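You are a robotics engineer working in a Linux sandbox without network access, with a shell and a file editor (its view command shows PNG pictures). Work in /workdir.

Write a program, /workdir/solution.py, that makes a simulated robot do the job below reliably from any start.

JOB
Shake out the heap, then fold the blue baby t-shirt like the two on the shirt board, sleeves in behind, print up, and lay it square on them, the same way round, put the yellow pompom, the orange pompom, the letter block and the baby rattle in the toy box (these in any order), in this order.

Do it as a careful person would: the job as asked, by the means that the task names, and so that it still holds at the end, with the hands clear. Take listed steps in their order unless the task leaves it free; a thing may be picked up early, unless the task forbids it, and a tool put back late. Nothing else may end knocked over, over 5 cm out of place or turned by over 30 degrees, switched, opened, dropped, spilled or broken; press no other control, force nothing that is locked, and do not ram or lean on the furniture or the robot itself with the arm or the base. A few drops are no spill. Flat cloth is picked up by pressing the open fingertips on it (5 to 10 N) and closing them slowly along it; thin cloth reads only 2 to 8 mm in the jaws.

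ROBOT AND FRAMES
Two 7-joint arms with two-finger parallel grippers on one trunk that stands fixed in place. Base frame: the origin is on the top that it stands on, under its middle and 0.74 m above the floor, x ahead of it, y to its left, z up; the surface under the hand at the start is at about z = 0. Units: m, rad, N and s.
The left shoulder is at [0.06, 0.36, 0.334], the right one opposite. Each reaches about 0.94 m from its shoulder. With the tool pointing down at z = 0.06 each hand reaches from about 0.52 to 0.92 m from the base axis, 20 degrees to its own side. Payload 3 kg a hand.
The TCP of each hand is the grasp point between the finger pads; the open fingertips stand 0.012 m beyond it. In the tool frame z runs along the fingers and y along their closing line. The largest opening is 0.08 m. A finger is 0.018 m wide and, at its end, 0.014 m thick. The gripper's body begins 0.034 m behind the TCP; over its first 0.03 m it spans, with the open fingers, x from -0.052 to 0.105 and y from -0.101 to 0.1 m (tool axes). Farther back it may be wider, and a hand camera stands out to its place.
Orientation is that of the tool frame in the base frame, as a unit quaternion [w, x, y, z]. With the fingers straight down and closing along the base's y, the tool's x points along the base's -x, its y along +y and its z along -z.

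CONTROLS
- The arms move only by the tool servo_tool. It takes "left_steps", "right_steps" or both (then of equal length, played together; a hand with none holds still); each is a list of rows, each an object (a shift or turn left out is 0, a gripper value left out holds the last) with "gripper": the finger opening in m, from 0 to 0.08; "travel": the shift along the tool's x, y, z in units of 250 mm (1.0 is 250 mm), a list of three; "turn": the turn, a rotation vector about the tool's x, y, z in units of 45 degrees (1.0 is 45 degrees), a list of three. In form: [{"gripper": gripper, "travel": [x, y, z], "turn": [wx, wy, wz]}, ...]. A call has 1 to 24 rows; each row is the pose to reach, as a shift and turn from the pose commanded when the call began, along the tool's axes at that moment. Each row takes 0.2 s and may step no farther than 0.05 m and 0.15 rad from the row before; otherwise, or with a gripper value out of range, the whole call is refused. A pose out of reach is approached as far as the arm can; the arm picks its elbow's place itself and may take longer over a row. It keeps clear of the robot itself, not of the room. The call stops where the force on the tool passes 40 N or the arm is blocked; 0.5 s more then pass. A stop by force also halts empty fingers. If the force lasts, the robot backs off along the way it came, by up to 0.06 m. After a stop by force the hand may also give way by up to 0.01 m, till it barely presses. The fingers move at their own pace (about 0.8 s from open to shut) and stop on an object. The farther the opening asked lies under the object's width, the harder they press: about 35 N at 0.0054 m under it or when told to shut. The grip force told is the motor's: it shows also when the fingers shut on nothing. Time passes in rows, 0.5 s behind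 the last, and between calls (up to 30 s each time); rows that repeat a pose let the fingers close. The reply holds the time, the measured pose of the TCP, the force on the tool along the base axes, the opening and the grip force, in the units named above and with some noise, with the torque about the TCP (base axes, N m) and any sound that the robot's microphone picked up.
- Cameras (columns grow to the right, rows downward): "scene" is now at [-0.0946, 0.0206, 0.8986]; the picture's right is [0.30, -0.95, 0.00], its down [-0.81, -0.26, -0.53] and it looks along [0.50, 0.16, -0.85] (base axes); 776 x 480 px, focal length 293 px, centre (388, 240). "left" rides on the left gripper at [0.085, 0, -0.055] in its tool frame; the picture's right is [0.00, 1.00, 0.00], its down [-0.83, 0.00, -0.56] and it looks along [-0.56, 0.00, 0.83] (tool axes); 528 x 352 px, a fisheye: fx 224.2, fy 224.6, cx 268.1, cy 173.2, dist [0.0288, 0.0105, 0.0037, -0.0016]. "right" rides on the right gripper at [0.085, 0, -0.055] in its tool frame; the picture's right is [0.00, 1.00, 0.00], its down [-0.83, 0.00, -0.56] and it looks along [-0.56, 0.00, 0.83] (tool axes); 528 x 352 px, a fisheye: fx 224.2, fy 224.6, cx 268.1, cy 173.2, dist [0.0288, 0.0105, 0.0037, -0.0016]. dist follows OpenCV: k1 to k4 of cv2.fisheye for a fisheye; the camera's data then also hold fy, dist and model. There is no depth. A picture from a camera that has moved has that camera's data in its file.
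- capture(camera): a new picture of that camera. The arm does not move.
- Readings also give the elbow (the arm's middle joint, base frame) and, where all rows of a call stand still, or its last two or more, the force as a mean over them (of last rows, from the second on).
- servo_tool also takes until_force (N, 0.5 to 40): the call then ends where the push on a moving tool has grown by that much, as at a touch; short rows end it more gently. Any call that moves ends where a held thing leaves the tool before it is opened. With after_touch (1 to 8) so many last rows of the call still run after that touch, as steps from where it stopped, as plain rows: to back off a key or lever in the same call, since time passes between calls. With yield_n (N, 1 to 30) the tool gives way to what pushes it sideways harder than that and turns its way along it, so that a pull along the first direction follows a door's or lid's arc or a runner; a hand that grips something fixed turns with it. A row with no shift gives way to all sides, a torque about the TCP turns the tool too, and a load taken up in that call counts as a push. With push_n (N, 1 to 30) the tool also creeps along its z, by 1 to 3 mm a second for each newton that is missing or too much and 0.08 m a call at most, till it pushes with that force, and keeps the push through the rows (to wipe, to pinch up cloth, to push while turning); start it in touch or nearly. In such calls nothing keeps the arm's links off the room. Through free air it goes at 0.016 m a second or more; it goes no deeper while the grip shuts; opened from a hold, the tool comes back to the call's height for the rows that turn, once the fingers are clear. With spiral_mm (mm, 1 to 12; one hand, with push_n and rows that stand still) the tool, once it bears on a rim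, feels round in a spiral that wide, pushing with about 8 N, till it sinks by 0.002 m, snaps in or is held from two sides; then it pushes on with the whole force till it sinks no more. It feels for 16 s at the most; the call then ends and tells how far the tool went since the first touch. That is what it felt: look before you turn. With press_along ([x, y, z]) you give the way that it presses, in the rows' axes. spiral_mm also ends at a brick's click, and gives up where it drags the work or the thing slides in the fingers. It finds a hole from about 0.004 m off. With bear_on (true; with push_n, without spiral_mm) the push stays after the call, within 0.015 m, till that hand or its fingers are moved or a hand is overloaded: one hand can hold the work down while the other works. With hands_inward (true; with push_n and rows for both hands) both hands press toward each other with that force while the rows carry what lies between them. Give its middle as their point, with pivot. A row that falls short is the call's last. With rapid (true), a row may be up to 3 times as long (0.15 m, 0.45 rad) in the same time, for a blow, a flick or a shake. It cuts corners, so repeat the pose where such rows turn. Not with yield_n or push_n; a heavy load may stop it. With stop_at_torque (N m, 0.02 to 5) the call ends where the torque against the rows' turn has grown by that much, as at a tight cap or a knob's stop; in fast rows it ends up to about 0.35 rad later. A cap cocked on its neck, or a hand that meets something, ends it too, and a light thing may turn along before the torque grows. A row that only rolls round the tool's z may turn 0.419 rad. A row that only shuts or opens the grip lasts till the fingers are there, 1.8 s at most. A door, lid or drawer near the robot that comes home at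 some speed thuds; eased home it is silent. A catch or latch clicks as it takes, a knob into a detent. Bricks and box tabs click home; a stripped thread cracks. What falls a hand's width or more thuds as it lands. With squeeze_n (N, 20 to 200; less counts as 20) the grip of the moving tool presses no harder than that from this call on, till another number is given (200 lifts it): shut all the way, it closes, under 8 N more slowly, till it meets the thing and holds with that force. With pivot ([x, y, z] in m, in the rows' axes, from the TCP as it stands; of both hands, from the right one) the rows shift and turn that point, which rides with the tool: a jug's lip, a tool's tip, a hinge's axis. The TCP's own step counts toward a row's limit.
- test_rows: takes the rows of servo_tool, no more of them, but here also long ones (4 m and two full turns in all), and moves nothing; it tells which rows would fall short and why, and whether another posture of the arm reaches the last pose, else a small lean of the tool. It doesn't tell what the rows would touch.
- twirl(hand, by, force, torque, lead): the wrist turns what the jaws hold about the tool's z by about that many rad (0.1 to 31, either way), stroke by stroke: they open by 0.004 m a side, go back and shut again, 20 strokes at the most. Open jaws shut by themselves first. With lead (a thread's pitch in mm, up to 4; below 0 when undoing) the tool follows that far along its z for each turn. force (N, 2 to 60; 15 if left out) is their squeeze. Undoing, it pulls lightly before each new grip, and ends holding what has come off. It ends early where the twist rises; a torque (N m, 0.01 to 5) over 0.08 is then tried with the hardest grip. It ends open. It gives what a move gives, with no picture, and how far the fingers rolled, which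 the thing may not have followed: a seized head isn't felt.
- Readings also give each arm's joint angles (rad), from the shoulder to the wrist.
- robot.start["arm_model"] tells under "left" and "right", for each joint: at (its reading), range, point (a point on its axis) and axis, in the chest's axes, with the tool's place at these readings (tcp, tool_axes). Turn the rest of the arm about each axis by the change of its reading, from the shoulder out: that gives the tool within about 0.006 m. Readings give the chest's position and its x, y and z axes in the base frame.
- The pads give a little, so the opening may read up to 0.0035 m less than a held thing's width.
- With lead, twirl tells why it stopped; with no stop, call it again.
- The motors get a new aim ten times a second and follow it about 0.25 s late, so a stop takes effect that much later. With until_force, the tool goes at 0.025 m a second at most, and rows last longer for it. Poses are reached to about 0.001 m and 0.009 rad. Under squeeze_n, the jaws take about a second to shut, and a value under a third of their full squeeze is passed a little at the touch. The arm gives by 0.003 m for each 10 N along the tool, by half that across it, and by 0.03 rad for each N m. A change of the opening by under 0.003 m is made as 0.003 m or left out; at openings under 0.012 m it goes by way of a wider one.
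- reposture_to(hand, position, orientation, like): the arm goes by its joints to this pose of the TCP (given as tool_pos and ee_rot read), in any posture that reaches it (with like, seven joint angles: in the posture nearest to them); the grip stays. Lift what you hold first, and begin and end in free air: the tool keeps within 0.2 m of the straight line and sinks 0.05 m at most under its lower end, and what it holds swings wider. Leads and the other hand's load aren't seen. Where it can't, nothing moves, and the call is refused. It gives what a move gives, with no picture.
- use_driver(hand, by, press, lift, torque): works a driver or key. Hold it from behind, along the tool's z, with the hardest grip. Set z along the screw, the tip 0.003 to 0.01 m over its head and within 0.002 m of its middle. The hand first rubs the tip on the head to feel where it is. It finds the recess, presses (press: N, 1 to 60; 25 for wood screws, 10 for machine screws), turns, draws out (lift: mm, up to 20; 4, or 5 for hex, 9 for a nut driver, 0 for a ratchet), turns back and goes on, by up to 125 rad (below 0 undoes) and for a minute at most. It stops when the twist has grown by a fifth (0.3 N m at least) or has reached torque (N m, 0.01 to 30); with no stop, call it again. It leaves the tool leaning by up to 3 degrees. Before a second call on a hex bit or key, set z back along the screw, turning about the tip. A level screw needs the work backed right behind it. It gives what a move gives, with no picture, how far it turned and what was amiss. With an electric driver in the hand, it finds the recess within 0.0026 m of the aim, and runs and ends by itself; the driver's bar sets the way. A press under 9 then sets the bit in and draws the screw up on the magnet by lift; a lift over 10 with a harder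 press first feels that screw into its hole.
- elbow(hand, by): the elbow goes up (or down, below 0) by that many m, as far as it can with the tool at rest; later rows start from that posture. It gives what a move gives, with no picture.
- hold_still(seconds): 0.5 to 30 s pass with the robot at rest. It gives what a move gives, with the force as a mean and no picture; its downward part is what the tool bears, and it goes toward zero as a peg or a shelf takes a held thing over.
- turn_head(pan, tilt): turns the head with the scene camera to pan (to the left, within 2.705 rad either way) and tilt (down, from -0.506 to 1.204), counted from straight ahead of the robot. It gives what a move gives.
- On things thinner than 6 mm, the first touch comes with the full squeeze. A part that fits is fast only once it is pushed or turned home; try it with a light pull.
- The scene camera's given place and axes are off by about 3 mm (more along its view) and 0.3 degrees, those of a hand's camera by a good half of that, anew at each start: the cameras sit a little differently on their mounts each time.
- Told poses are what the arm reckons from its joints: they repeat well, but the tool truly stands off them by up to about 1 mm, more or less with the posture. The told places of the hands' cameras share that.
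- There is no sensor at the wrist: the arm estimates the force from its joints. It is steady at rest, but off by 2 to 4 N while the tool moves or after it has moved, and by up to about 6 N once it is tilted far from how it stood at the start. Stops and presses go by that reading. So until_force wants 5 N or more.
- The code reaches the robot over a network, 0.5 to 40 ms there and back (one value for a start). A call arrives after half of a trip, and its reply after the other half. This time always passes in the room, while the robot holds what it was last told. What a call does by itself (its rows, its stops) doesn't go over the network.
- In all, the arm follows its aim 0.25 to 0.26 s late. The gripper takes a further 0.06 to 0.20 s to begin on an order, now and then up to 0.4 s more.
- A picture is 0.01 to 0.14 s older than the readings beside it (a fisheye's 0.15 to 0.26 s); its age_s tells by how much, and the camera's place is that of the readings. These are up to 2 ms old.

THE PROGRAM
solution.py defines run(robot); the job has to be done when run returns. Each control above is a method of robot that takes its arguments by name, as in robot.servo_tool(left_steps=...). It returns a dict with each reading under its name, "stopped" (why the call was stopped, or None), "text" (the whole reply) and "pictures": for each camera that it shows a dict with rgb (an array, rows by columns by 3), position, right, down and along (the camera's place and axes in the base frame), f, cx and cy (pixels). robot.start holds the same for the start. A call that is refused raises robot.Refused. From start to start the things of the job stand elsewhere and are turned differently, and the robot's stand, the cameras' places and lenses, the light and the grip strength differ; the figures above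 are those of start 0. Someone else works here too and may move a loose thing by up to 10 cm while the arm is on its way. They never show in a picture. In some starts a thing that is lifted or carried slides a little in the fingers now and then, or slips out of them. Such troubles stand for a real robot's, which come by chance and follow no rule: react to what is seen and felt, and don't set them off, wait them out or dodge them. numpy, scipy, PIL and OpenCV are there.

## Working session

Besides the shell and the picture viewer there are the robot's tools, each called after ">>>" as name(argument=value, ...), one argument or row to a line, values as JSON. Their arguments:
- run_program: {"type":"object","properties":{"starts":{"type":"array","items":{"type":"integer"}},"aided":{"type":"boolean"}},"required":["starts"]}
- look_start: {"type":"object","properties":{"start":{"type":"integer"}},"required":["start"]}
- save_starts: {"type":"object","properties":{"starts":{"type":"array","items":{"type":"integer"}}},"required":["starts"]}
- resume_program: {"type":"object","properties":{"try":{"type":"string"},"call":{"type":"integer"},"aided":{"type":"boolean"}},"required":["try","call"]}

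Start 0 reads:
t: 0.0
left_tool_pos: [0.4695, 0.4145, 0.3154]
left_ee_rot: [0.0, 0.0, 1.0, 0.0]
left_force: [0.0, 0.0, 0.0]
left_ft_torque: [0.0, 0.0, 0.0]
left_gripper_width: 0.0802
left_grip_force: 0.0
left_joint angles: [-0.145, -0.389, 0.012, 2.524, 0.005, 1.007, -0.138]
left_elbow: [0.0169, 0.353, 0.6581]
right_tool_pos: [0.5292, -0.0515, 0.345]
right_ee_rot: [0.0, 0.0, 1.0, 0.0]
right_force: [0.0, 0.0, 0.0]
right_ft_torque: [0.0, 0.0, 0.0]
right_gripper_width: 0.0802
right_grip_force: 0.0
right_joint angles: [0.504, 0.031, 0.079, 1.997, -0.003, 1.114, 0.583]
right_elbow: [0.1381, -0.31, 0.6469]
chest position: [-0.0001, 0.0001, 0.3338]
chest axes: [[1.0, 0.0, 0.0], [0.0, 1.0, 0.0], [0.0, 0.0, 1.0]]
head pan, tilt: [0.305, 1.018]
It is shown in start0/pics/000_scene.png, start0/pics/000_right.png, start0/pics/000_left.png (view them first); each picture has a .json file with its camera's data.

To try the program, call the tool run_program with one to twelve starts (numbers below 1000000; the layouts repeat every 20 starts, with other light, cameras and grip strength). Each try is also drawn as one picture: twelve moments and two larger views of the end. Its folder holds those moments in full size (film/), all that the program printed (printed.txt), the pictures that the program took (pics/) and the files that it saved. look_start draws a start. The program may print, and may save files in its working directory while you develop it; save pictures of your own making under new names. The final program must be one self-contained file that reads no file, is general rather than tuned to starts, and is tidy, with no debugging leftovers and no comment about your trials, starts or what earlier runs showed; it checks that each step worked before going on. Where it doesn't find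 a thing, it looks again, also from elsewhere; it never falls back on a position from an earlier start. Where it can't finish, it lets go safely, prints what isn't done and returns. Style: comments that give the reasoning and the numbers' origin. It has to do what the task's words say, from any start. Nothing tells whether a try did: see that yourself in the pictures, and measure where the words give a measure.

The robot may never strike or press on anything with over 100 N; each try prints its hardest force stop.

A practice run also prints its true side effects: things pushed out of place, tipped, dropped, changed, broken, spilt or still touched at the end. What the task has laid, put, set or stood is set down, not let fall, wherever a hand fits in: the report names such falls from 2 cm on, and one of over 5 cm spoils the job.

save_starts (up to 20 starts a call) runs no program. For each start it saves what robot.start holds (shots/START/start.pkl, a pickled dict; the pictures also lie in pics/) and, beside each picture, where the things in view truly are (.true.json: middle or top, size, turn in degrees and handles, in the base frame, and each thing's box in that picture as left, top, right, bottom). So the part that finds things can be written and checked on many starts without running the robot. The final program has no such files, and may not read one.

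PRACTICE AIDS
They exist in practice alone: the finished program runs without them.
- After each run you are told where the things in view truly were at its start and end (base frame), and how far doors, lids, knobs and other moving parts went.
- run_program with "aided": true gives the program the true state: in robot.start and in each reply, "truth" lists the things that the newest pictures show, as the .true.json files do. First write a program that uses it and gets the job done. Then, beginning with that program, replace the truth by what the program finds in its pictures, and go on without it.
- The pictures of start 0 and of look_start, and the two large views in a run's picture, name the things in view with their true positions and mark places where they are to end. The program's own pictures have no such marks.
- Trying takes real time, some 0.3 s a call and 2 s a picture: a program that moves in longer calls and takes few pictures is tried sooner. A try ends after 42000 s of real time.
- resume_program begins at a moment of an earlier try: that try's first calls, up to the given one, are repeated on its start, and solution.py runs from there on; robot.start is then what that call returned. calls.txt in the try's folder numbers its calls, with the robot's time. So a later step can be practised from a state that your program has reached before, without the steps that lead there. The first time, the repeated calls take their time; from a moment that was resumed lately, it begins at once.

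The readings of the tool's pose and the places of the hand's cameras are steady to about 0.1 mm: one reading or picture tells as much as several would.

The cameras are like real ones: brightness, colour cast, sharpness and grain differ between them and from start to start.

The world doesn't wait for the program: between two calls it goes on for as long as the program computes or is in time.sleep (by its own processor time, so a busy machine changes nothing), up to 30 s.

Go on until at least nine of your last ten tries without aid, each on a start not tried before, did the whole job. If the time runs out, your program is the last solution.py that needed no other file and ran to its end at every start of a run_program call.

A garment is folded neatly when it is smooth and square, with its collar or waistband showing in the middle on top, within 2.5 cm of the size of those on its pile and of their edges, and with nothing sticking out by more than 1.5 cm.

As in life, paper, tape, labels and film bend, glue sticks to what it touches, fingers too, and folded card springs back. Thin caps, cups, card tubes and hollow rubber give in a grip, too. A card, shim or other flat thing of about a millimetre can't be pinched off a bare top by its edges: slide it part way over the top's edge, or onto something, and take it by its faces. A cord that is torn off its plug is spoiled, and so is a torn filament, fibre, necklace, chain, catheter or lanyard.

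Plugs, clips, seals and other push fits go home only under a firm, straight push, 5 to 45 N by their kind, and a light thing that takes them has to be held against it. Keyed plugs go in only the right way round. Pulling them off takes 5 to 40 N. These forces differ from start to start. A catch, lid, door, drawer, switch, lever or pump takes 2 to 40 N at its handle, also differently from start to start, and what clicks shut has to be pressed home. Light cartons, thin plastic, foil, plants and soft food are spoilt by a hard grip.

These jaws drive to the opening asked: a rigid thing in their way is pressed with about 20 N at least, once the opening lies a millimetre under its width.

```bash
cd /workdir; ls -laR . | head -50; nproc; free -g; python3 -V; python3 -c "import cv2, scipy, numpy; print(cv2.__version__, scipy.__version__, numpy.__version__)"; pip list 2>/dev/null | head -80
```

```text
.:
total 16
drwxr-xr-x  4 agent agent 4096 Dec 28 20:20 .
drwxr-xr-x 22 root  root  4096 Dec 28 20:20 ..
drwxr-xr-x  2 agent agent 4096 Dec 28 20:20 pics
drwxr-xr-x  3 agent agent 4096 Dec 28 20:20 start0

./pics:
total 8
drwxr-xr-x 2 agent agent 4096 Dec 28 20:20 .
drwxr-xr-x 4 agent agent 4096 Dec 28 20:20 ..

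./start0:
total 12
drwxr-xr-x 3 agent agent 4096 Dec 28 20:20 .
drwxr-xr-x 4 agent agent 4096 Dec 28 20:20 ..
drwxr-xr-x 2 agent agent 4096 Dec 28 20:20 pics

./start0/pics:
total 1048
drwxr-xr-x 2 agent agent   4096 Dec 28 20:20 .
drwxr-xr-x 3 agent agent   4096 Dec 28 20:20 ..
-rw-r--r-- 1 agent agent    270 Jan  1  1970 000_left.json
-rw-r--r-- 1 agent agent 246634 Jan  1  1970 000_left.png
-rw-r--r-- 1 agent agent    272 Jan  1  1970 000_right.json
-rw-r--r-- 1 agent agent 216585 Jan  1  1970 000_right.png
-rw-r--r-- 1 agent agent    197 Jan  1  1970 000_scene.json
-rw-r--r-- 1 agent agent 584767 Jan  1  1970 000_scene.png
2
               total        used        free      shared  buff/cache   available
Mem:               3           0           3           0           0           3
Swap:              0           0           0
Python 3.13.15
4.12.0 1.16.1 2.3.5
```

View /workdir/start0/pics/000_scene.png

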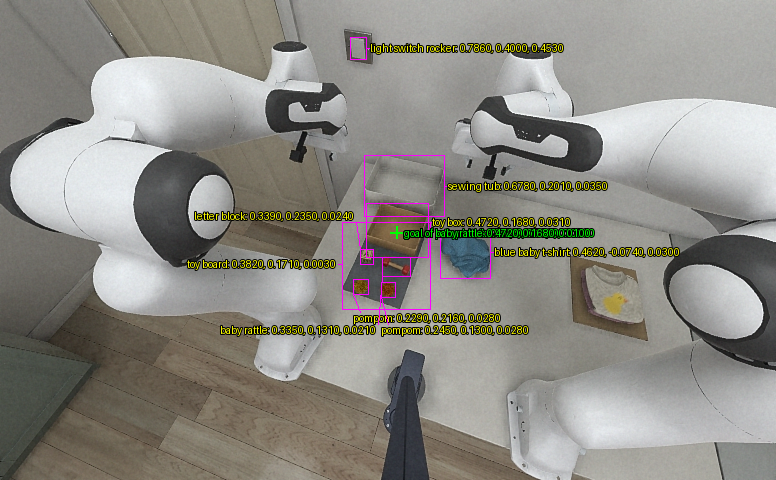

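View /workdir/start0/pics/000_right.png

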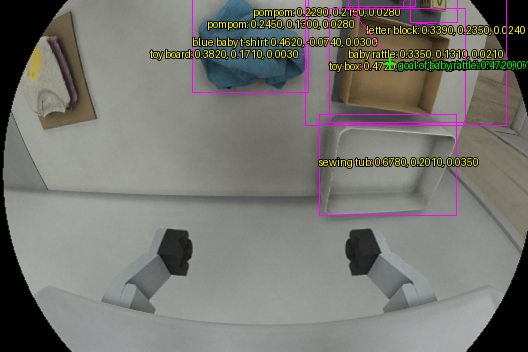

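View /workdir/start0/pics/000_left.png

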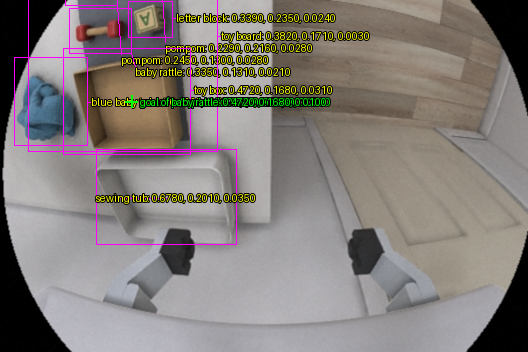

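>>> save_starts(
  starts=[0,1,2,3,4,5,6,7,8,9,10,11,12,13,14,15,16,17,18,19],
)

```text
shots/0: start.pkl, pics/000_scene.true.json, pics/000_right.true.json, pics/000_left.true.json
shots/1: start.pkl, pics/000_scene.true.json, pics/000_right.true.json, pics/000_left.true.json
shots/2: start.pkl, pics/000_scene.true.json, pics/000_right.true.json, pics/000_left.true.json
shots/3: start.pkl, pics/000_scene.true.json, pics/000_right.true.json, pics/000_left.true.json
shots/4: start.pkl, pics/000_scene.true.json, pics/000_right.true.json, pics/000_left.true.json
shots/5: start.pkl, pics/000_scene.true.json, pics/000_right.true.json, pics/000_left.true.json
shots/6: start.pkl, pics/000_scene.true.json, pics/000_right.true.json, pics/000_left.true.json
shots/7: start.pkl, pics/000_scene.true.json, pics/000_right.true.json, pics/000_left.true.json
shots/8: start.pkl, pics/000_scene.true.json, pics/000_right.true.json, pics/000_left.true.json
shots/9: start.pkl, pics/000_scene.true.json, pics/000_right.true.json, pics/000_left.true.json
shots/10: start.pkl, pics/000_scene.true.json, pics/000_right.true.json, pics/000_left.true.json
shots/11: start.pkl, pics/000_scene.true.json, pics/000_right.true.json, pics/000_left.true.json
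shots/12: start.pkl, pics/000_scene.true.json, pics/000_right.true.json, pics/000_left.true.json
shots/13: start.pkl, pics/000_scene.true.json, pics/000_right.true.json, pics/000_left.true.json
shots/14: start.pkl, pics/000_scene.true.json, pics/000_right.true.json, pics/000_left.true.json
shots/15: start.pkl, pics/000_scene.true.json, pics/000_right.true.json, pics/000_left.true.json
shots/16: start.pkl, pics/000_scene.true.json, pics/000_right.true.json, pics/000_left.true.json
shots/17: start.pkl, pics/000_scene.true.json, pics/000_right.true.json, pics/000_left.true.json
shots/18: start.pkl, pics/000_scene.true.json, pics/000_right.true.json, pics/000_left.true.json
shots/19: start.pkl, pics/000_scene.true.json, pics/000_right.true.json, pics/000_left.true.json
```

```bash
cd /workdir; cat start0/pics/*.json
```

```text
{"position": [0.3844, 0.4147, 0.3697], "right": [0.001, 1.0, 0.0008], "down": [0.8258, -0.0013, 0.5639], "along": [0.5639, 0.0002, -0.8259], "f": 224.2, "cx": 268.1, "cy": 173.2, "fy": 224.6, "dist": [0.0288, 0.0105, 0.0037, -0.0016], "model": "fisheye", "age_s": 0.186}{"position": [0.4446, -0.0518, 0.4001], "right": [0.0003, 1.0, 0.0003], "down": [0.8259, -0.0004, 0.5639], "along": [0.5639, 0.0001, -0.8259], "f": 224.2, "cx": 268.1, "cy": 173.2, "fy": 224.6, "dist": [0.0288, 0.0105, 0.0037, -0.0016], "model": "fisheye", "age_s": 0.194}{"position": [-0.0946, 0.0206, 0.8986], "right": [0.3011, -0.9536, 0.0], "down": [-0.811, -0.2561, -0.526], "along": [0.5016, 0.1584, -0.8505], "f": 293.3, "cx": 388.0, "cy": 240.0, "age_s": 0.041}
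```

```bash
cd /workdir; ls shots/0 shots/0/pics; cat shots/0/pics/000_scene.true.json; python3 -c "
import pickle
d=pickle.load(open('shots/0/start.pkl','rb'))
for k,v in d.items():
    if k=='pictures':
        for c,p in v.items(): print(c,{a:(b.shape if hasattr(b,'shape') and b.size>10 else b) for a,b in p.items()})
    else: print(k,v)
"
```

```text
shots/0:
pics
start.pkl

shots/0/pics:
000_left.json
000_left.png
000_left.true.json
000_right.json
000_right.png
000_right.true.json
000_scene.json
000_scene.png
000_scene.true.json
{"time_s": 0.0, "things": [{"name": "blue baby t-shirt", "centre": [0.462, -0.074, 0.03], "corners": [[0.435, -0.007, 0.016], [0.416, -0.163, 0.01], [0.518, -0.149, 0.002], [0.502, 0.002, 0.028]], "top_z": 0.097, "own_corners": [[0.477, -0.103, 0.001], [0.414, -0.128, 0.002], [0.385, -0.109, 0.001], [0.524, -0.022, 0.001]], "lies_open": 0.22, "neck": [0.426, -0.087, 0.034], "box": [440, 231, 490, 278]}, {"name": "pompom", "centre": [0.229, 0.216, 0.028], "size": [0.045, 0.045, 0.043], "yaw": 178.0, "tilt": 0, "foot_top_z": [0.006, 0.049], "box": [353, 279, 368, 294]}, {"name": "toy box", "top": [0.472, 0.168, 0.01], "size": [0.174, 0.144], "yaw": -92.0}, {"name": "pompom", "centre": [0.245, 0.13, 0.028], "size": [0.045, 0.045, 0.043], "yaw": -92.0, "tilt": 0, "foot_top_z": [0.006, 0.049], "box": [381, 282, 395, 297]}, {"name": "letter block", "centre": [0.339, 0.235, 0.024], "size": [0.036, 0.036, 0.036], "yaw": -84.0, "tilt": 0, "foot_top_z": [0.006, 0.042], "box": [360, 249, 373, 264]}, {"name": "baby rattle", "centre": [0.335, 0.131, 0.021], "size": [0.094, 0.03, 0.03], "yaw": -98.0, "tilt": 0, "foot_top_z": [0.006, 0.036], "box": [382, 257, 410, 276]}, {"name": "light switch rocker", "centre": [0.786, 0.4, 0.453], "handles": [[0.786, 0.4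, 0.433]], "moves": "turns", "axis": [0.0, -1.0, 0.0], "pivot": [0.787, 0.4, 0.453], "now": 7.0, "shut_open": [-7.0, 7.0], "box": [350, 37, 366, 59]}, {"name": "toy box", "centre": [0.472, 0.168, 0.031], "size": [0.18, 0.15, 0.05], "yaw": -92.0, "tilt": 0, "foot_top_z": [0.006, 0.056], "box": [366, 203, 428, 257]}, {"name": "toy board", "centre": [0.382, 0.171, 0.003], "size": [0.2, 0.35, 0.006], "yaw": -92.0, "tilt": 0, "foot_top_z": [0.0, 0.006], "box": [342, 222, 430, 309]}, {"name": "sewing tub", "centre": [0.678, 0.201, 0.035], "size": [0.27, 0.2, 0.07], "yaw": -90.0, "tilt": 0, "foot_top_z": [0.0, 0.07], "box": [364, 155, 444, 216]}]}stopped None
text t: 0.0
left_tool_pos: [0.4695, 0.4145, 0.3154]
left_ee_rot: [0.0, 0.0, 1.0, 0.0]
left_force: [0.0, 0.0, 0.0]
left_ft_torque: [0.0, 0.0, 0.0]
left_gripper_width: 0.0802
left_grip_force: 0.0
left_joint angles: [-0.145, -0.389, 0.012, 2.524, 0.005, 1.007, -0.138]
left_elbow: [0.0169, 0.353, 0.6581]
right_tool_pos: [0.5292, -0.0515, 0.345]
right_ee_rot: [0.0, 0.0, 1.0, 0.0]
right_force: [0.0, 0.0, 0.0]
right_ft_torque: [0.0, 0.0, 0.0]
right_gripper_width: 0.0802
right_grip_force: 0.0
right_joint angles: [0.504, 0.031, 0.079, 1.997, -0.003, 1.114, 0.583]
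right_elbow: [0.1381, -0.31, 0.6469]
chest position: [-0.0001, 0.0001, 0.3338]
chest axes: [[1.0, 0.0, 0.0], [0.0, 1.0, 0.0], [0.0, 0.0, 1.0]]
head pan, tilt: [0.305, 1.018]
t 0.0
left_tool_pos [0.4695, 0.4145, 0.3154]
left_ee_rot [0.0, 0.0, 1.0, 0.0]
left_force [0.0, 0.0, 0.0]
left_ft_torque [0.0, 0.0, 0.0]
left_gripper_width 0.0802
left_grip_force 0.0
left_joint angles [-0.145, -0.389, 0.012, 2.524, 0.005, 1.007, -0.138]
left_elbow [0.0169, 0.353, 0.6581]
right_tool_pos [0.5292, -0.0515, 0.345]
right_ee_rot [0.0, 0.0, 1.0, 0.0]
right_force [0.0, 0.0, 0.0]
right_ft_torque [0.0, 0.0, 0.0]
right_gripper_width 0.0802
right_grip_force 0.0
right_joint angles [0.504, 0.031, 0.079, 1.997, -0.003, 1.114, 0.583]
right_elbow [0.1381, -0.31, 0.6469]
chest position [-0.0001, 0.0001, 0.3338]
chest axes [[1.0, 0.0, 0.0], [0.0, 1.0, 0.0], [0.0, 0.0, 1.0]]
head pan, tilt [0.305, 1.018]
scene {'position': array([-0.0946,  0.0206,  0.8986]), 'right': array([ 0.3011, -0.9536,  0.    ]), 'down': array([-0.811 , -0.2561, -0.526 ]), 'along': array([ 0.5016,  0.1584, -0.8505]), 'f': 293.3, 'cx': 388.0, 'cy': 240.0, 'age_s': 0.041, 'rgb': (480, 776, 3)}
right {'position': array([ 0.4446, -0.0518,  0.4001]), 'right': array([3.e-04, 1.e+00, 3.e-04]), 'down': array([ 8.259e-01, -4.000e-04,  5.639e-01]), 'along': array([ 5.639e-01,  1.000e-04, -8.259e-01]), 'f': 224.2, 'cx': 268.1, 'cy': 173.2, 'fy': 224.6, 'dist': array([ 0.0288,  0.0105,  0.0037, -0.0016]), 'model': 'fisheye', 'age_s': 0.194, 'rgb': (352, 528, 3)}
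left {'position': array([0.3844, 0.4147, 0.3697]), 'right': array([1.e-03, 1.e+00, 8.e-04]), 'down': array([ 0.8258, -0.0013,  0.5639]), 'along': array([ 5.639e-01,  2.000e-04, -8.259e-01]), 'f': 224.2, 'cx': 268.1, 'cy': 173.2, 'fy': 224.6, 'dist': array([ 0.0288,  0.0105,  0.0037, -0.0016]), 'model': 'fisheye', 'age_s': 0.186, 'rgb': (352, 528, 3)}
arm_model {'left': {'at': [-0.14486, -0.38956, 0.01169, 2.52392, 0.00506, 1.00636, -0.13701], 'range': [[-2.86234, 2.86234], [-1.72788, 1.72788], [-2.86234, 2.86234], [0.10472, 3.03687], [-2.86234, 2.86234], [-0.57596, 3.12414], [-3.64774, 2.07694]], 'point': [[0.06, 0.36, 0.0], [0.06, 0.36, 0.0], [-0.0588, 0.3427, 0.2924], [0.0169, 0.3527, 0.3237], [0.3822, 0.4026, 0.1883], [0.3822, 0.4026, 0.1883], [0.4695, 0.4146, 0.0813]], 'axis': [[0.0, 0.0, -1.0], [-0.1443, 0.9895, 0.0], [0.3758, 0.0548, -0.9251], [-0.1336, 0.991, 0.0044], [-0.8374, -0.1153, 0.5343], [-0.1362, 0.9907, 0.0002], [-0.0008, -0.0003, 1.0]], 'slides': [False, False, False, False, False, False, False], 'tcp': [0.4695, 0.4147, -0.0187], 'tool_axes': [[-1.0, 0.0004, -0.0008], [0.0004, 1.0, 0.0003], [0.0008, 0.0003, -1.0]]}, 'right': {'at': [0.50353, 0.03142, 0.07889, 1.99613, -0.00262, 1.11387, 0.58364], 'range': [[-2.86234, 2.86234], [-1.72788, 1.72788], [-2.86234, 2.86234], [0.10472, 3.03687], [-2.86234, 2.86234], [-0.57596, 3.12414], [-3.64774, 2.07694]], 'point': [[0.06, -0.36, 0.0], [0.06, -0.36, 0.0], [0.0687, -0.3552, 0.3159], [0.1375, -0.3099, 0.3133], [0.4556, -0.1001, 0.218], [0.4556, -0.1001, 0.218], [0.5291, -0.0516, 0.1111]], 'axis': [[0.0, 0.0, 1.0], [-0.4826, 0.8759, 0.0], [0.0275, 0.0151, 0.9995], [-0.55, 0.8352, 0.0025], [0.749, 0.4946, -0.4409], [-0.551, 0.8345, 0.0001], [0.0003, 0.0003, -1.0]], 'slides': [False, False, False, False, False, False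, False], 'tcp': [0.5291, -0.0515, 0.0111], 'tool_axes': [[-1.0, 0.0, -0.0003], [0.0, 1.0, 0.0003], [0.0003, 0.0003, -1.0]]}}
```

```bash
cd /workdir; cat > ov.py <<'E'
import json,pickle,cv2,numpy as np
for s in range(20):
    d=pickle.load(open(f'shots/{s}/start.pkl','rb'))
    print('==',s,d['left_tool_pos'],d['right_tool_pos'],d['chest position'],d['head pan, tilt'], d['pictures']['scene']['position'],d['pictures']['scene']['f'], d['arm_model']['left']['point'][0], d['arm_model']['right']['point'][0])
    seen={}
    for c in ['scene','left','right']:
        for t in json.load(open(f'shots/{s}/pics/000_{c}.true.json'))['things']:
            k=(t['name'],tuple(t.get('centre',t.get('top'))))
            seen[k]=t
    for k,t in seen.items():
        if 'top' in t: continue
        print('   ',t['name'],t.get('centre'),t.get('size'),t.get('yaw'),t.get('top_z',''),t.get('lies_open',''))
ims=[cv2.imread(f'shots/{s}/pics/000_scene.png') for s in range(20)]
for k in range(0,20,4):
    cv2.imwrite(f'/tmp/ov{k//4}.png',np.vstack([np.hstack(ims[k:k+2]),np.hstack(ims[k+2:k+4])]))
E
python3 ov.py
```

```text
== 0 [0.4695, 0.4145, 0.3154] [0.5292, -0.0515, 0.345] [-0.0001, 0.0001, 0.3338] [0.305, 1.018] [-0.0946  0.0206  0.8986] 293.3 [0.06, 0.36, 0.0] [0.06, -0.36, 0.0]
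    blue baby t-shirt [0.462, -0.074, 0.03] None None 0.097 0.22
    pompom [0.229, 0.216, 0.028] [0.045, 0.045, 0.043] 178.0  
    pompom [0.245, 0.13, 0.028] [0.045, 0.045, 0.043] -92.0  
    letter block [0.339, 0.235, 0.024] [0.036, 0.036, 0.036] -84.0  
    baby rattle [0.335, 0.131, 0.021] [0.094, 0.03, 0.03] -98.0  
    light switch rocker [0.786, 0.4, 0.453] None None  
    toy box [0.472, 0.168, 0.031] [0.18, 0.15, 0.05] -92.0  
    toy board [0.382, 0.171, 0.003] [0.2, 0.35, 0.006] -92.0  
    sewing tub [0.678, 0.201, 0.035] [0.27, 0.2, 0.07] -90.0  
== 1 [0.4611, 0.4886, 0.2918] [0.5781, -0.0207, 0.2718] [-0.0001, -0.0001, 0.334] [0.099, 1.002] [-0.0908  0.0069  0.8997] 378.1 [0.06, 0.36, 0.0] [0.06, -0.36, 0.0]
    blue baby t-shirt [0.462, -0.074, 0.03] None None 0.097 0.22
    pompom [0.246, 0.216, 0.028] [0.045, 0.045, 0.043] -87.0  
    pompom [0.251, 0.121, 0.028] [0.045, 0.045, 0.043] -87.0  
    letter block [0.336, 0.232, 0.024] [0.036, 0.036, 0.036] -79.0  
    baby rattle [0.341, 0.128, 0.021] [0.094, 0.03, 0.03] -93.0  
    toy box [0.474, 0.176, 0.031] [0.18, 0.15, 0.05] -87.0  
    sewing tub [0.679, 0.18, 0.035] [0.27, 0.2, 0.07] -90.0  
    light switch rocker [0.785, 0.4, 0.453] None None  
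    toy board [0.384, 0.172, 0.003] [0.2, 0.35, 0.006] -87.0  
== 2 [0.3148, 0.4614, 0.3523] [0.6218, 0.0428, 0.3336] [-0.0, -0.0001, 0.3341] [0.164, 1.03] [-0.0932  0.011   0.8977] 341.0 [0.06, 0.36, 0.0] [0.06, -0.36, 0.0]
    blue baby t-shirt [0.416, 0.024, 0.034] None None 0.115 0.23
    pompom [0.204, 0.305, 0.028] [0.045, 0.045, 0.043] -90.0  
    pompom [0.204, 0.21, 0.028] [0.045, 0.045, 0.043] -90.0  
    letter block [0.294, 0.317, 0.024] [0.036, 0.036, 0.036] -82.0  
    baby rattle [0.278, 0.227, 0.021] [0.094, 0.03, 0.03] 83.0  
    sewing tub [0.629, 0.28, 0.035] [0.27, 0.2, 0.07] -90.0  
    toy board [0.339, 0.255, 0.003] [0.2, 0.35, 0.006] -90.0  
    toy box [0.429, 0.255, 0.031] [0.18, 0.15, 0.05] -90.0  
    light switch rocker [0.735, 0.5, 0.453] None None  
== 3 [0.3632, 0.4633, 0.2958] [0.5579, 0.0517, 0.3252] [-0.0002, 0.0001, 0.3339] [0.253, 0.998] [-0.0924  0.0174  0.8999] 383.1 [0.06, 0.36, 0.0] [0.06, -0.36, 0.0]
    blue baby t-shirt [0.446, -0.085, 0.03] None None 0.097 0.22
    pompom [0.243, 0.236, 0.028] [0.045, 0.045, 0.043] -91.0  
    pompom [0.242, 0.141, 0.028] [0.045, 0.045, 0.043] -91.0  
    letter block [0.333, 0.248, 0.024] [0.036, 0.036, 0.036] -83.0  
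    baby rattle [0.332, 0.144, 0.021] [0.094, 0.03, 0.03] -97.0  
    toy box [0.467, 0.184, 0.031] [0.18, 0.15, 0.05] -91.0  
    sewing tub [0.677, 0.201, 0.035] [0.27, 0.2, 0.07] -90.0  
    toy board [0.377, 0.185, 0.003] [0.2, 0.35, 0.006] -91.0  
    light switch rocker [0.785, 0.4, 0.453] None None  
== 4 [0.459, 0.495, 0.3629] [0.591, -0.0547, 0.3152] [0.0001, 0.0001, 0.3341] [0.173, 0.988] [-0.0906  0.0121  0.9007] 314.6 [0.06, 0.36, 0.0] [0.06, -0.36, 0.0]
    blue baby t-shirt [0.446, -0.086, 0.03] None None 0.097 0.22
    pompom [0.228, 0.243, 0.028] [0.045, 0.045, 0.043] -15.0  
    pompom [0.258, 0.12, 0.028] [0.045, 0.045, 0.043] 9.0  
    letter block [0.331, 0.242, 0.024] [0.036, 0.036, 0.036] -79.0  
    baby rattle [0.336, 0.138, 0.021] [0.094, 0.03, 0.03] -93.0  
    light switch rocker [0.786, 0.4, 0.453] None None  
    sewing tub [0.679, 0.18, 0.035] [0.27, 0.2, 0.07] -90.0  
    toy box [0.469, 0.186, 0.031] [0.18, 0.15, 0.05] -87.0  
    toy board [0.379, 0.182, 0.003] [0.2, 0.35, 0.006] -87.0  
== 5 [0.3892, 0.4519, 0.3146] [0.5193, -0.0344, 0.3368] [0.0002, -0.0001, 0.3339] [0.276, 1.042] [-0.0956  0.0182  0.8969] 338.3 [0.06, 0.36, 0.0] [0.06, -0.36, 0.0]
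    blue baby t-shirt [0.416, -0.076, 0.034] None None 0.115 0.23
    pompom [0.197, 0.217, 0.028] [0.045, 0.045, 0.043] -95.0  
    pompom [0.194, 0.131, 0.028] [0.045, 0.045, 0.043] -85.0  
    letter block [0.288, 0.22, 0.024] [0.036, 0.036, 0.036] -87.0  
    baby rattle [0.278, 0.117, 0.021] [0.094, 0.03, 0.03] -101.0  
    light switch rocker [0.736, 0.4, 0.453] None None  
    toy box [0.416, 0.146, 0.031] [0.18, 0.15, 0.05] -95.0  
    sewing tub [0.629, 0.18, 0.035] [0.27, 0.2, 0.07] -90.0  
    toy board [0.327, 0.154, 0.003] [0.2, 0.35, 0.006] -95.0  
== 6 [0.4214, 0.3685, 0.368] [0.5704, -0.0602, 0.2889] [-0.0, 0.0, 0.3342] [-0.093, 1.051] [-0.0939 -0.0061  0.8964] 364.4 [0.06, 0.36, 0.0] [0.06, -0.36, 0.0]
    blue baby t-shirt [0.462, -0.074, 0.03] None None 0.097 0.22
    pompom [0.254, 0.205, 0.028] [0.045, 0.045, 0.043] -90.0  
    pompom [0.254, 0.11, 0.028] [0.045, 0.045, 0.043] -90.0  
    letter block [0.332, 0.198, 0.024] [0.036, 0.036, 0.036] 14.0  
    baby rattle [0.344, 0.113, 0.021] [0.094, 0.03, 0.03] -96.0  
    toy box [0.479, 0.155, 0.031] [0.18, 0.15, 0.05] -90.0  
    light switch rocker [0.785, 0.4, 0.453] None None  
    sewing tub [0.679, 0.18, 0.035] [0.27, 0.2, 0.07] -90.0  
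    toy board [0.389, 0.155, 0.003] [0.2, 0.35, 0.006] -90.0  
== 7 [0.4846, 0.4985, 0.3777] [0.5972, 0.0022, 0.3234] [-0.0, -0.0001, 0.334] [0.126, 1.068] [-0.0953  0.0082  0.8952] 310.8 [0.06, 0.36, 0.0] [0.06, -0.36, 0.0]
    blue baby t-shirt [0.442, -0.083, 0.034] None None 0.115 0.23
    pompom [0.222, 0.211, 0.028] [0.045, 0.045, 0.043] 117.0  
    pompom [0.25, 0.101, 0.028] [0.045, 0.045, 0.043] -31.0  
    letter block [0.328, 0.225, 0.024] [0.036, 0.036, 0.036] -81.0  
    baby rattle [0.327, 0.104, 0.021] [0.094, 0.03, 0.03] -112.0  
    light switch rocker [0.785, 0.4, 0.453] None None  
    sewing tub [0.676, 0.156, 0.035] [0.27, 0.2, 0.07] -90.0  
    toy box [0.465, 0.165, 0.031] [0.18, 0.15, 0.05] -89.0  
    toy board [0.375, 0.164, 0.003] [0.2, 0.35, 0.006] -89.0  
    door lever [0.822, 0.762, 0.281] None None  
== 8 [0.3889, 0.474, 0.2885] [0.6456, 0.0077, 0.2774] [-0.0, 0.0, 0.334] [-0.023, 1.089] [-0.0962 -0.0015  0.8939] 289.3 [0.06, 0.36, 0.0] [0.06, -0.36, 0.0]
    blue baby t-shirt [0.446, 0.015, 0.03] None None 0.097 0.22
    pompom [0.237, 0.314, 0.028] [0.045, 0.045, 0.043] 110.0  
    pompom [0.244, 0.201, 0.028] [0.045, 0.045, 0.043] -93.0  
    letter block [0.339, 0.304, 0.024] [0.036, 0.036, 0.036] -85.0  
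    baby rattle [0.334, 0.2, 0.021] [0.094, 0.03, 0.03] -99.0  
    toy box [0.471, 0.235, 0.031] [0.18, 0.15, 0.05] -93.0  
    toy board [0.381, 0.239, 0.003] [0.2, 0.35, 0.006] -93.0  
    sewing tub [0.68, 0.274, 0.035] [0.27, 0.2, 0.07] -89.0  
    light switch rocker [0.785, 0.5, 0.453] None None  
== 9 [0.5067, 0.4043, 0.369] [0.4844, 0.0293, 0.3021] [0.0003, -0.0001, 0.334] [0.216, 0.986] [-0.0911  0.0151  0.9008] 315.3 [0.06, 0.36, 0.0] [0.06, -0.36, 0.0]
    blue baby t-shirt [0.446, -0.085, 0.03] None None 0.097 0.22
    pompom [0.254, 0.205, 0.028] [0.045, 0.045, 0.043] -90.0  
    pompom [0.268, 0.119, 0.028] [0.045, 0.045, 0.043] -70.0  
    letter block [0.334, 0.231, 0.024] [0.036, 0.036, 0.036] 39.0  
    baby rattle [0.344, 0.113, 0.021] [0.094, 0.03, 0.03] -96.0  
    light switch rocker [0.785, 0.4, 0.453] None None  
    toy box [0.479, 0.155, 0.031] [0.18, 0.15, 0.05] -90.0  
    toy board [0.389, 0.155, 0.003] [0.2, 0.35, 0.006] -90.0  
    sewing tub [0.679, 0.18, 0.035] [0.27, 0.2, 0.07] -90.0  
== 10 [0.3648, 0.5645, 0.3398] [0.5635, 0.0858, 0.2711] [-0.0002, -0.0, 0.3341] [0.382, 0.977] [-0.0941  0.0265  0.9014] 354.3 [0.06, 0.36, 0.0] [0.06, -0.36, 0.0]
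    blue baby t-shirt [0.462, 0.026, 0.03] None None 0.097 0.22
    pompom [0.254, 0.305, 0.028] [0.045, 0.045, 0.043] -90.0  
    pompom [0.237, 0.218, 0.028] [0.045, 0.045, 0.043] -13.0  
    letter block [0.338, 0.334, 0.024] [0.036, 0.036, 0.036] 91.0  
    baby rattle [0.341, 0.201, 0.021] [0.094, 0.03, 0.03] 79.0  
    toy box [0.479, 0.255, 0.031] [0.18, 0.15, 0.05] -90.0  
    sewing tub [0.679, 0.28, 0.035] [0.27, 0.2, 0.07] -90.0  
    toy board [0.389, 0.255, 0.003] [0.2, 0.35, 0.006] -90.0  
    light switch rocker [0.785, 0.5, 0.453] None None  
== 11 [0.5391, 0.4019, 0.2712] [0.6527, -0.0175, 0.2806] [-0.0001, 0.0001, 0.334] [-0.023, 1.042] [-0.0931 -0.0016  0.8969] 295.0 [0.06, 0.36, 0.0] [0.06, -0.36, 0.0]
    blue baby t-shirt [0.446, -0.085, 0.03] None None 0.097 0.22
    pompom [0.248, 0.172, 0.028] [0.045, 0.045, 0.043] -90.0  
    pompom [0.248, 0.077, 0.028] [0.045, 0.045, 0.043] -90.0  
    letter block [0.338, 0.183, 0.024] [0.036, 0.036, 0.036] -82.0  
    baby rattle [0.338, 0.079, 0.021] [0.094, 0.03, 0.03] -96.0  
    light switch rocker [0.785, 0.4, 0.453] None None  
    sewing tub [0.676, 0.172, 0.035] [0.27, 0.2, 0.07] -91.0  
    toy box [0.473, 0.12, 0.031] [0.18, 0.15, 0.05] -90.0  
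    toy board [0.383, 0.121, 0.003] [0.2, 0.35, 0.006] -90.0  
== 12 [0.4056, 0.5, 0.3786] [0.6161, 0.0133, 0.3736] [-0.0001, 0.0002, 0.3341] [0.162, 0.993] [-0.0908  0.0112  0.9003] 320.9 [0.06, 0.36, 0.0] [0.06, -0.36, 0.0]
    blue baby t-shirt [0.442, 0.017, 0.034] None None 0.115 0.23
    pompom [0.252, 0.319, 0.028] [0.045, 0.045, 0.043] -90.0  
    pompom [0.234, 0.244, 0.028] [0.045, 0.045, 0.043] -90.0  
    letter block [0.342, 0.332, 0.024] [0.036, 0.036, 0.036] -82.0  
    baby rattle [0.343, 0.228, 0.021] [0.094, 0.03, 0.03] -96.0  
    light switch rocker [0.785, 0.5, 0.453] None None  
    toy box [0.478, 0.271, 0.031] [0.18, 0.15, 0.05] -90.0  
    toy board [0.388, 0.27, 0.003] [0.2, 0.35, 0.006] -90.0  
    sewing tub [0.679, 0.28, 0.035] [0.27, 0.2, 0.07] -90.0  
== 13 [0.4455, 0.5022, 0.334] [0.57, 0.0838, 0.3009] [0.0, -0.0, 0.334] [0.18, 1.004] [-0.0917  0.0124  0.8995] 303.3 [0.06, 0.36, 0.0] [0.06, -0.36, 0.0]
    blue baby t-shirt [0.462, 0.026, 0.03] None None 0.097 0.22
    pompom [0.255, 0.307, 0.028] [0.045, 0.045, 0.043] 132.0  
    pompom [0.239, 0.211, 0.028] [0.045, 0.045, 0.043] -92.0  
    letter block [0.332, 0.314, 0.024] [0.036, 0.036, 0.036] -84.0  
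    baby rattle [0.329, 0.21, 0.021] [0.094, 0.03, 0.03] -98.0  
    sewing tub [0.674, 0.234, 0.035] [0.27, 0.2, 0.07] -89.0  
    toy box [0.465, 0.247, 0.031] [0.18, 0.15, 0.05] -92.0  
    light switch rocker [0.786, 0.5, 0.453] None None  
    toy board [0.375, 0.251, 0.003] [0.2, 0.35, 0.006] -92.0  
== 14 [0.4098, 0.4476, 0.3592] [0.5877, -0.0129, 0.2834] [0.0, -0.0001, 0.334] [0.119, 1.004] [-0.0911  0.0082  0.8996] 398.9 [0.06, 0.36, 0.0] [0.06, -0.36, 0.0]
    blue baby t-shirt [0.442, -0.083, 0.034] None None 0.115 0.23
    pompom [0.232, 0.24, 0.028] [0.045, 0.045, 0.043] -26.0  
    pompom [0.256, 0.139, 0.028] [0.045, 0.045, 0.043] -27.0  
    letter block [0.333, 0.264, 0.024] [0.036, 0.036, 0.036] -83.0  
    baby rattle [0.331, 0.16, 0.021] [0.094, 0.03, 0.03] -97.0  
    sewing tub [0.675, 0.163, 0.035] [0.27, 0.2, 0.07] -90.0  
    toy box [0.467, 0.199, 0.031] [0.18, 0.15, 0.05] -91.0  
    light switch rocker [0.785, 0.4, 0.453] None None  
    toy board [0.377, 0.201, 0.003] [0.2, 0.35, 0.006] -91.0  
== 15 [0.4143, 0.5208, 0.378] [0.5147, 0.0092, 0.2864] [-0.0002, 0.0001, 0.334] [0.145, 0.997] [-0.0909  0.01    0.9   ] 374.9 [0.06, 0.36, 0.0] [0.06, -0.36, 0.0]
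    blue baby t-shirt [0.462, 0.026, 0.03] None None 0.097 0.22
    pompom [0.241, 0.29, 0.028] [0.045, 0.045, 0.043] -93.0  
    pompom [0.237, 0.195, 0.028] [0.045, 0.045, 0.043] -93.0  
    letter block [0.332, 0.298, 0.024] [0.036, 0.036, 0.036] -85.0  
    baby rattle [0.327, 0.194, 0.021] [0.094, 0.03, 0.03] -99.0  
    toy box [0.464, 0.23, 0.031] [0.18, 0.15, 0.05] -93.0  
    light switch rocker [0.785, 0.5, 0.453] None None  
    sewing tub [0.678, 0.235, 0.035] [0.27, 0.2, 0.07] -89.0  
    toy board [0.374, 0.234, 0.003] [0.2, 0.35, 0.006] -93.0  
== 16 [0.3995, 0.4338, 0.3784] [0.4839, 0.0314, 0.3063] [0.0, -0.0, 0.334] [0.009, 1.023] [-9.180e-02  5.000e-04  8.981e-01] 291.2 [0.06, 0.36, 0.0] [0.06, -0.36, 0.0]
    blue baby t-shirt [0.446, -0.035, 0.03] None None 0.097 0.22
    pompom [0.254, 0.255, 0.028] [0.045, 0.045, 0.043] -90.0  
    pompom [0.254, 0.16, 0.028] [0.045, 0.045, 0.043] -90.0  
    letter block [0.334, 0.256, 0.024] [0.036, 0.036, 0.036] -36.0  
    baby rattle [0.344, 0.163, 0.021] [0.094, 0.03, 0.03] -96.0  
    toy box [0.479, 0.205, 0.031] [0.18, 0.15, 0.05] -90.0  
    toy board [0.389, 0.205, 0.003] [0.2, 0.35, 0.006] -90.0  
    light switch rocker [0.785, 0.45, 0.453] None None  
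    sewing tub [0.679, 0.23, 0.035] [0.27, 0.2, 0.07] -90.0  
== 17 [0.4055, 0.4679, 0.277] [0.6121, -0.0127, 0.3145] [-0.0001, -0.0001, 0.3341] [0.023, 1.025] [-0.0918  0.0014  0.8981] 378.1 [0.06, 0.36, 0.0] [0.06, -0.36, 0.0]
    blue baby t-shirt [0.466, -0.026, 0.034] None None 0.115 0.23
    pompom [0.242, 0.197, 0.028] [0.045, 0.045, 0.043] -139.0  
    pompom [0.243, 0.118, 0.028] [0.045, 0.045, 0.043] -90.0  
    letter block [0.332, 0.225, 0.024] [0.036, 0.036, 0.036] -82.0  
    baby rattle [0.333, 0.121, 0.021] [0.094, 0.03, 0.03] -96.0  
    toy box [0.468, 0.163, 0.031] [0.18, 0.15, 0.05] -90.0  
    sewing tub [0.672, 0.233, 0.035] [0.27, 0.2, 0.07] -91.0  
    toy board [0.378, 0.163, 0.003] [0.2, 0.35, 0.006] -90.0  
    light switch rocker [0.785, 0.45, 0.453] None None  
== 18 [0.4994, 0.4568, 0.3142] [0.6734, -0.0229, 0.2909] [-0.0, -0.0001, 0.334] [-0.145, 1.087] [-0.0967 -0.0093  0.8939] 310.5 [0.06, 0.36, 0.0] [0.06, -0.36, 0.0]
    blue baby t-shirt [0.462, -0.074, 0.03] None None 0.097 0.22
    pompom [0.254, 0.205, 0.028] [0.045, 0.045, 0.043] -90.0  
    pompom [0.254, 0.11, 0.028] [0.045, 0.045, 0.043] -90.0  
    letter block [0.344, 0.217, 0.024] [0.036, 0.036, 0.036] -82.0  
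    baby rattle [0.328, 0.116, 0.021] [0.094, 0.03, 0.03] -104.0  
    light switch rocker [0.785, 0.4, 0.453] None None  
    sewing tub [0.681, 0.163, 0.035] [0.27, 0.2, 0.07] -91.0  
    toy box [0.479, 0.155, 0.031] [0.18, 0.15, 0.05] -90.0  
    toy board [0.389, 0.155, 0.003] [0.2, 0.35, 0.006] -90.0  
    door lever [0.822, 0.762, 0.281] None None  
== 19 [0.4335, 0.5127, 0.3412] [0.5769, -0.0425, 0.3353] [0.0, 0.0002, 0.3342] [0.033, 1.012] [-0.0912  0.0023  0.8989] 322.2 [0.06, 0.36, 0.0] [0.06, -0.36, 0.0]
    blue baby t-shirt [0.462, -0.074, 0.03] None None 0.097 0.22
    pompom [0.251, 0.239, 0.028] [0.045, 0.045, 0.043] -89.0  
    pompom [0.236, 0.159, 0.028] [0.045, 0.045, 0.043] 88.0  
    letter block [0.341, 0.252, 0.024] [0.036, 0.036, 0.036] -81.0  
    baby rattle [0.342, 0.148, 0.021] [0.094, 0.03, 0.03] -95.0  
    light switch rocker [0.786, 0.4, 0.453] None None  
    sewing tub [0.679, 0.18, 0.035] [0.27, 0.2, 0.07] -90.0  
    toy box [0.476, 0.191, 0.031] [0.18, 0.15, 0.05] -89.0  
    toy board [0.386, 0.19, 0.003] [0.2, 0.35, 0.006] -89.0  
```

View /tmp/ov0.png

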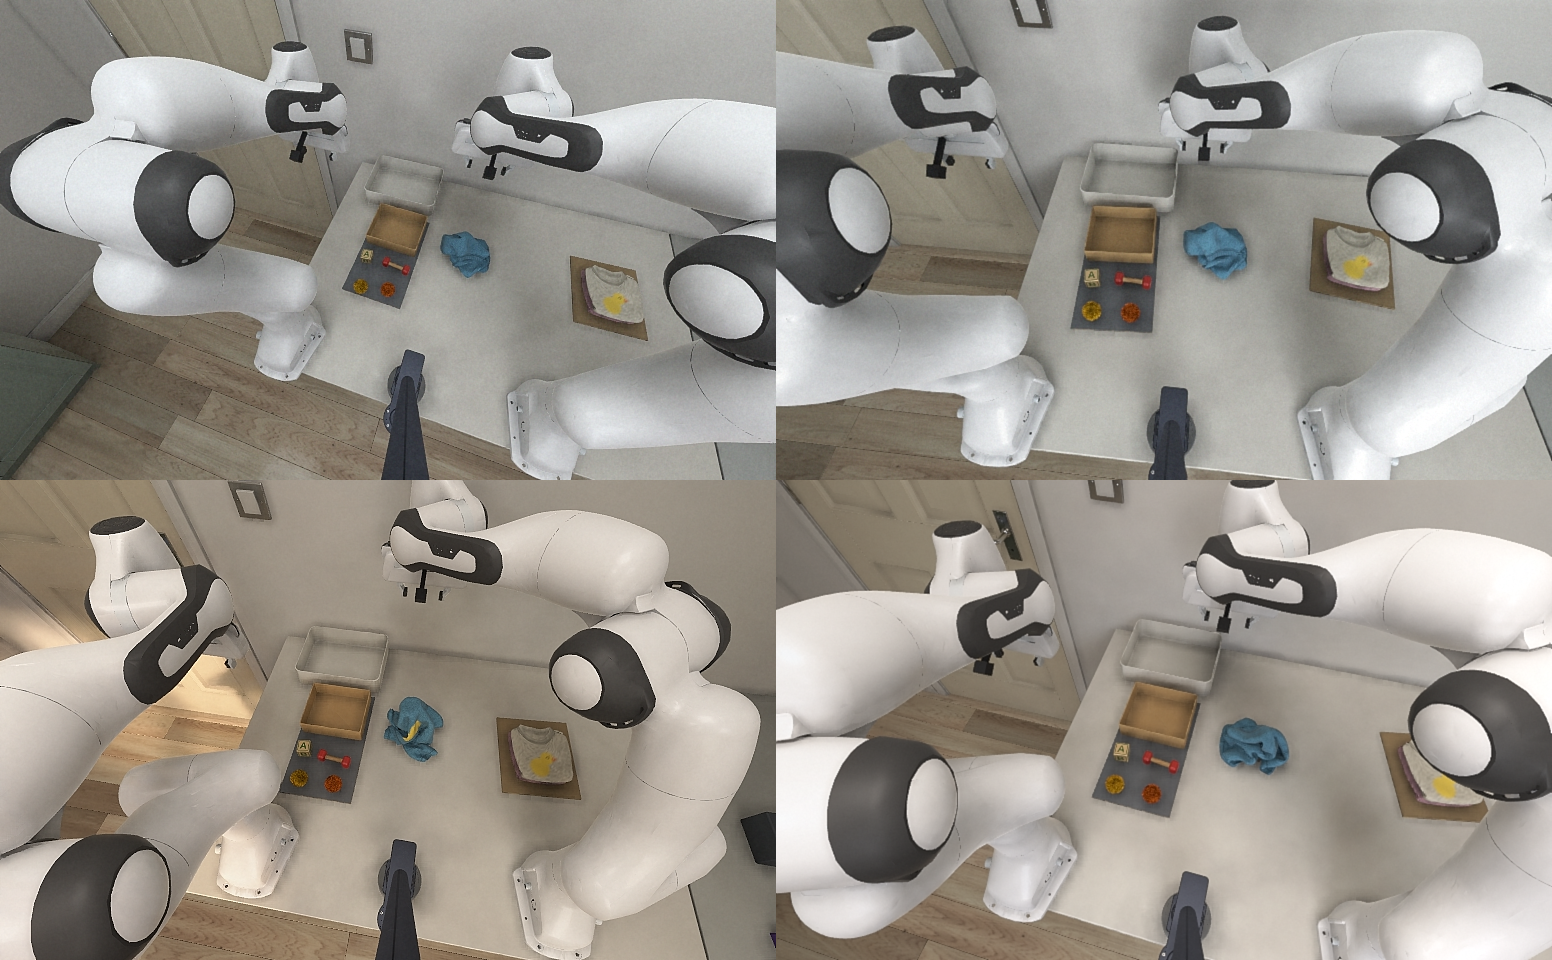

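```bash
cd /workdir; cat > common.py <<'E'
import numpy as np, cv2, json, pickle
def load_pic(path):
    d=json.load(open(path[:-4]+'.json'))
    for k in ('position','right','down','along','dist'):
        if k in d: d[k]=np.array(d[k],float)
    d['rgb']=cv2.cvtColor(cv2.imread(path),cv2.COLOR_BGR2RGB)
    return d
def project(p,P):
    P=np.asarray(P,float); d=P-p['position']
    x=d@p['right']; y=d@p['down']; z=d@p['along']
    if p.get('model')=='fisheye':
        r=np.hypot(x,y); th=np.arctan2(r,z); k=p['dist']; t2=th*th
        td=th*(1+t2*(k[0]+t2*(k[1]+t2*(k[2]+t2*k[3]))))
        s=td/np.maximum(r,1e-9)
        return np.stack([p['cx']+p['f']*x*s,p['cy']+p['fy']*y*s],-1)
    z=np.maximum(z,1e-6)
    return np.stack([p['cx']+p['f']*x/z,p['cy']+p['f']*y/z],-1)
def ortho(p,x0,x1,y0,y1,z=0,res=0.001):
    xs=np.arange(x1,x0,-res); ys=np.arange(y1,y0,-res)
    X,Y=np.meshgrid(xs,ys,indexing='ij')
    uv=project(p,np.stack([X,Y,np.full_like(X,z)],-1)).astype(np.float32)
    return cv2.remap(p['rgb'],uv[...,0]-0.5,uv[...,1]-0.5,cv2.INTER_CUBIC)
def grid(im,x1,y1,res,step=0.1):
    im=im.copy();H,W=im.shape[:2]
    for x in np.arange(-1,1.5,step):
        r=int(round((x1-x)/res))
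        if 0<=r<H: cv2.line(im,(0,r),(8,r),(255,0,0),1); cv2.putText(im,f'{x:.2f}',(9,r+4),0,0.35,(255,0,0),1)
    for y in np.arange(-1,1,step):
        c=int(round((y1-y)/res))
        if 0<=c<W: cv2.line(im,(c,0),(c,8),(255,0,0),1); cv2.putText(im,f'{y:.2f}',(c-14,19),0,0.35,(255,0,0),1)
    return im
def save(path,im): cv2.imwrite(path,cv2.cvtColor(im,cv2.COLOR_RGB2BGR))
def tile(ims,n):
    h=max(i.shape[0] for i in ims); w=max(i.shape[1] for i in ims)
    ims=[np.pad(i,((0,h-i.shape[0]),(0,w-i.shape[1]),(0,0))) for i in ims]
    while len(ims)%n: ims.append(np.zeros_like(ims[0]))
    return np.vstack([np.hstack(ims[k:k+n]) for k in range(0,len(ims),n)])
E
python3 -c "
from common import *
ims=[]
for s in range(20):
    p=load_pic(f'shots/{s}/pics/000_scene.png')
    o=grid(ortho(p,0.0,0.85,-0.75,0.45,0,0.003),0.85,0.45,0.003,0.2)
    cv2.putText(o,str(s),(30,270),0,0.8,(255,0,0),2)
    ims.append(o)
save('/tmp/a.png',tile(ims,4))
"
```

```text
(no output)
```

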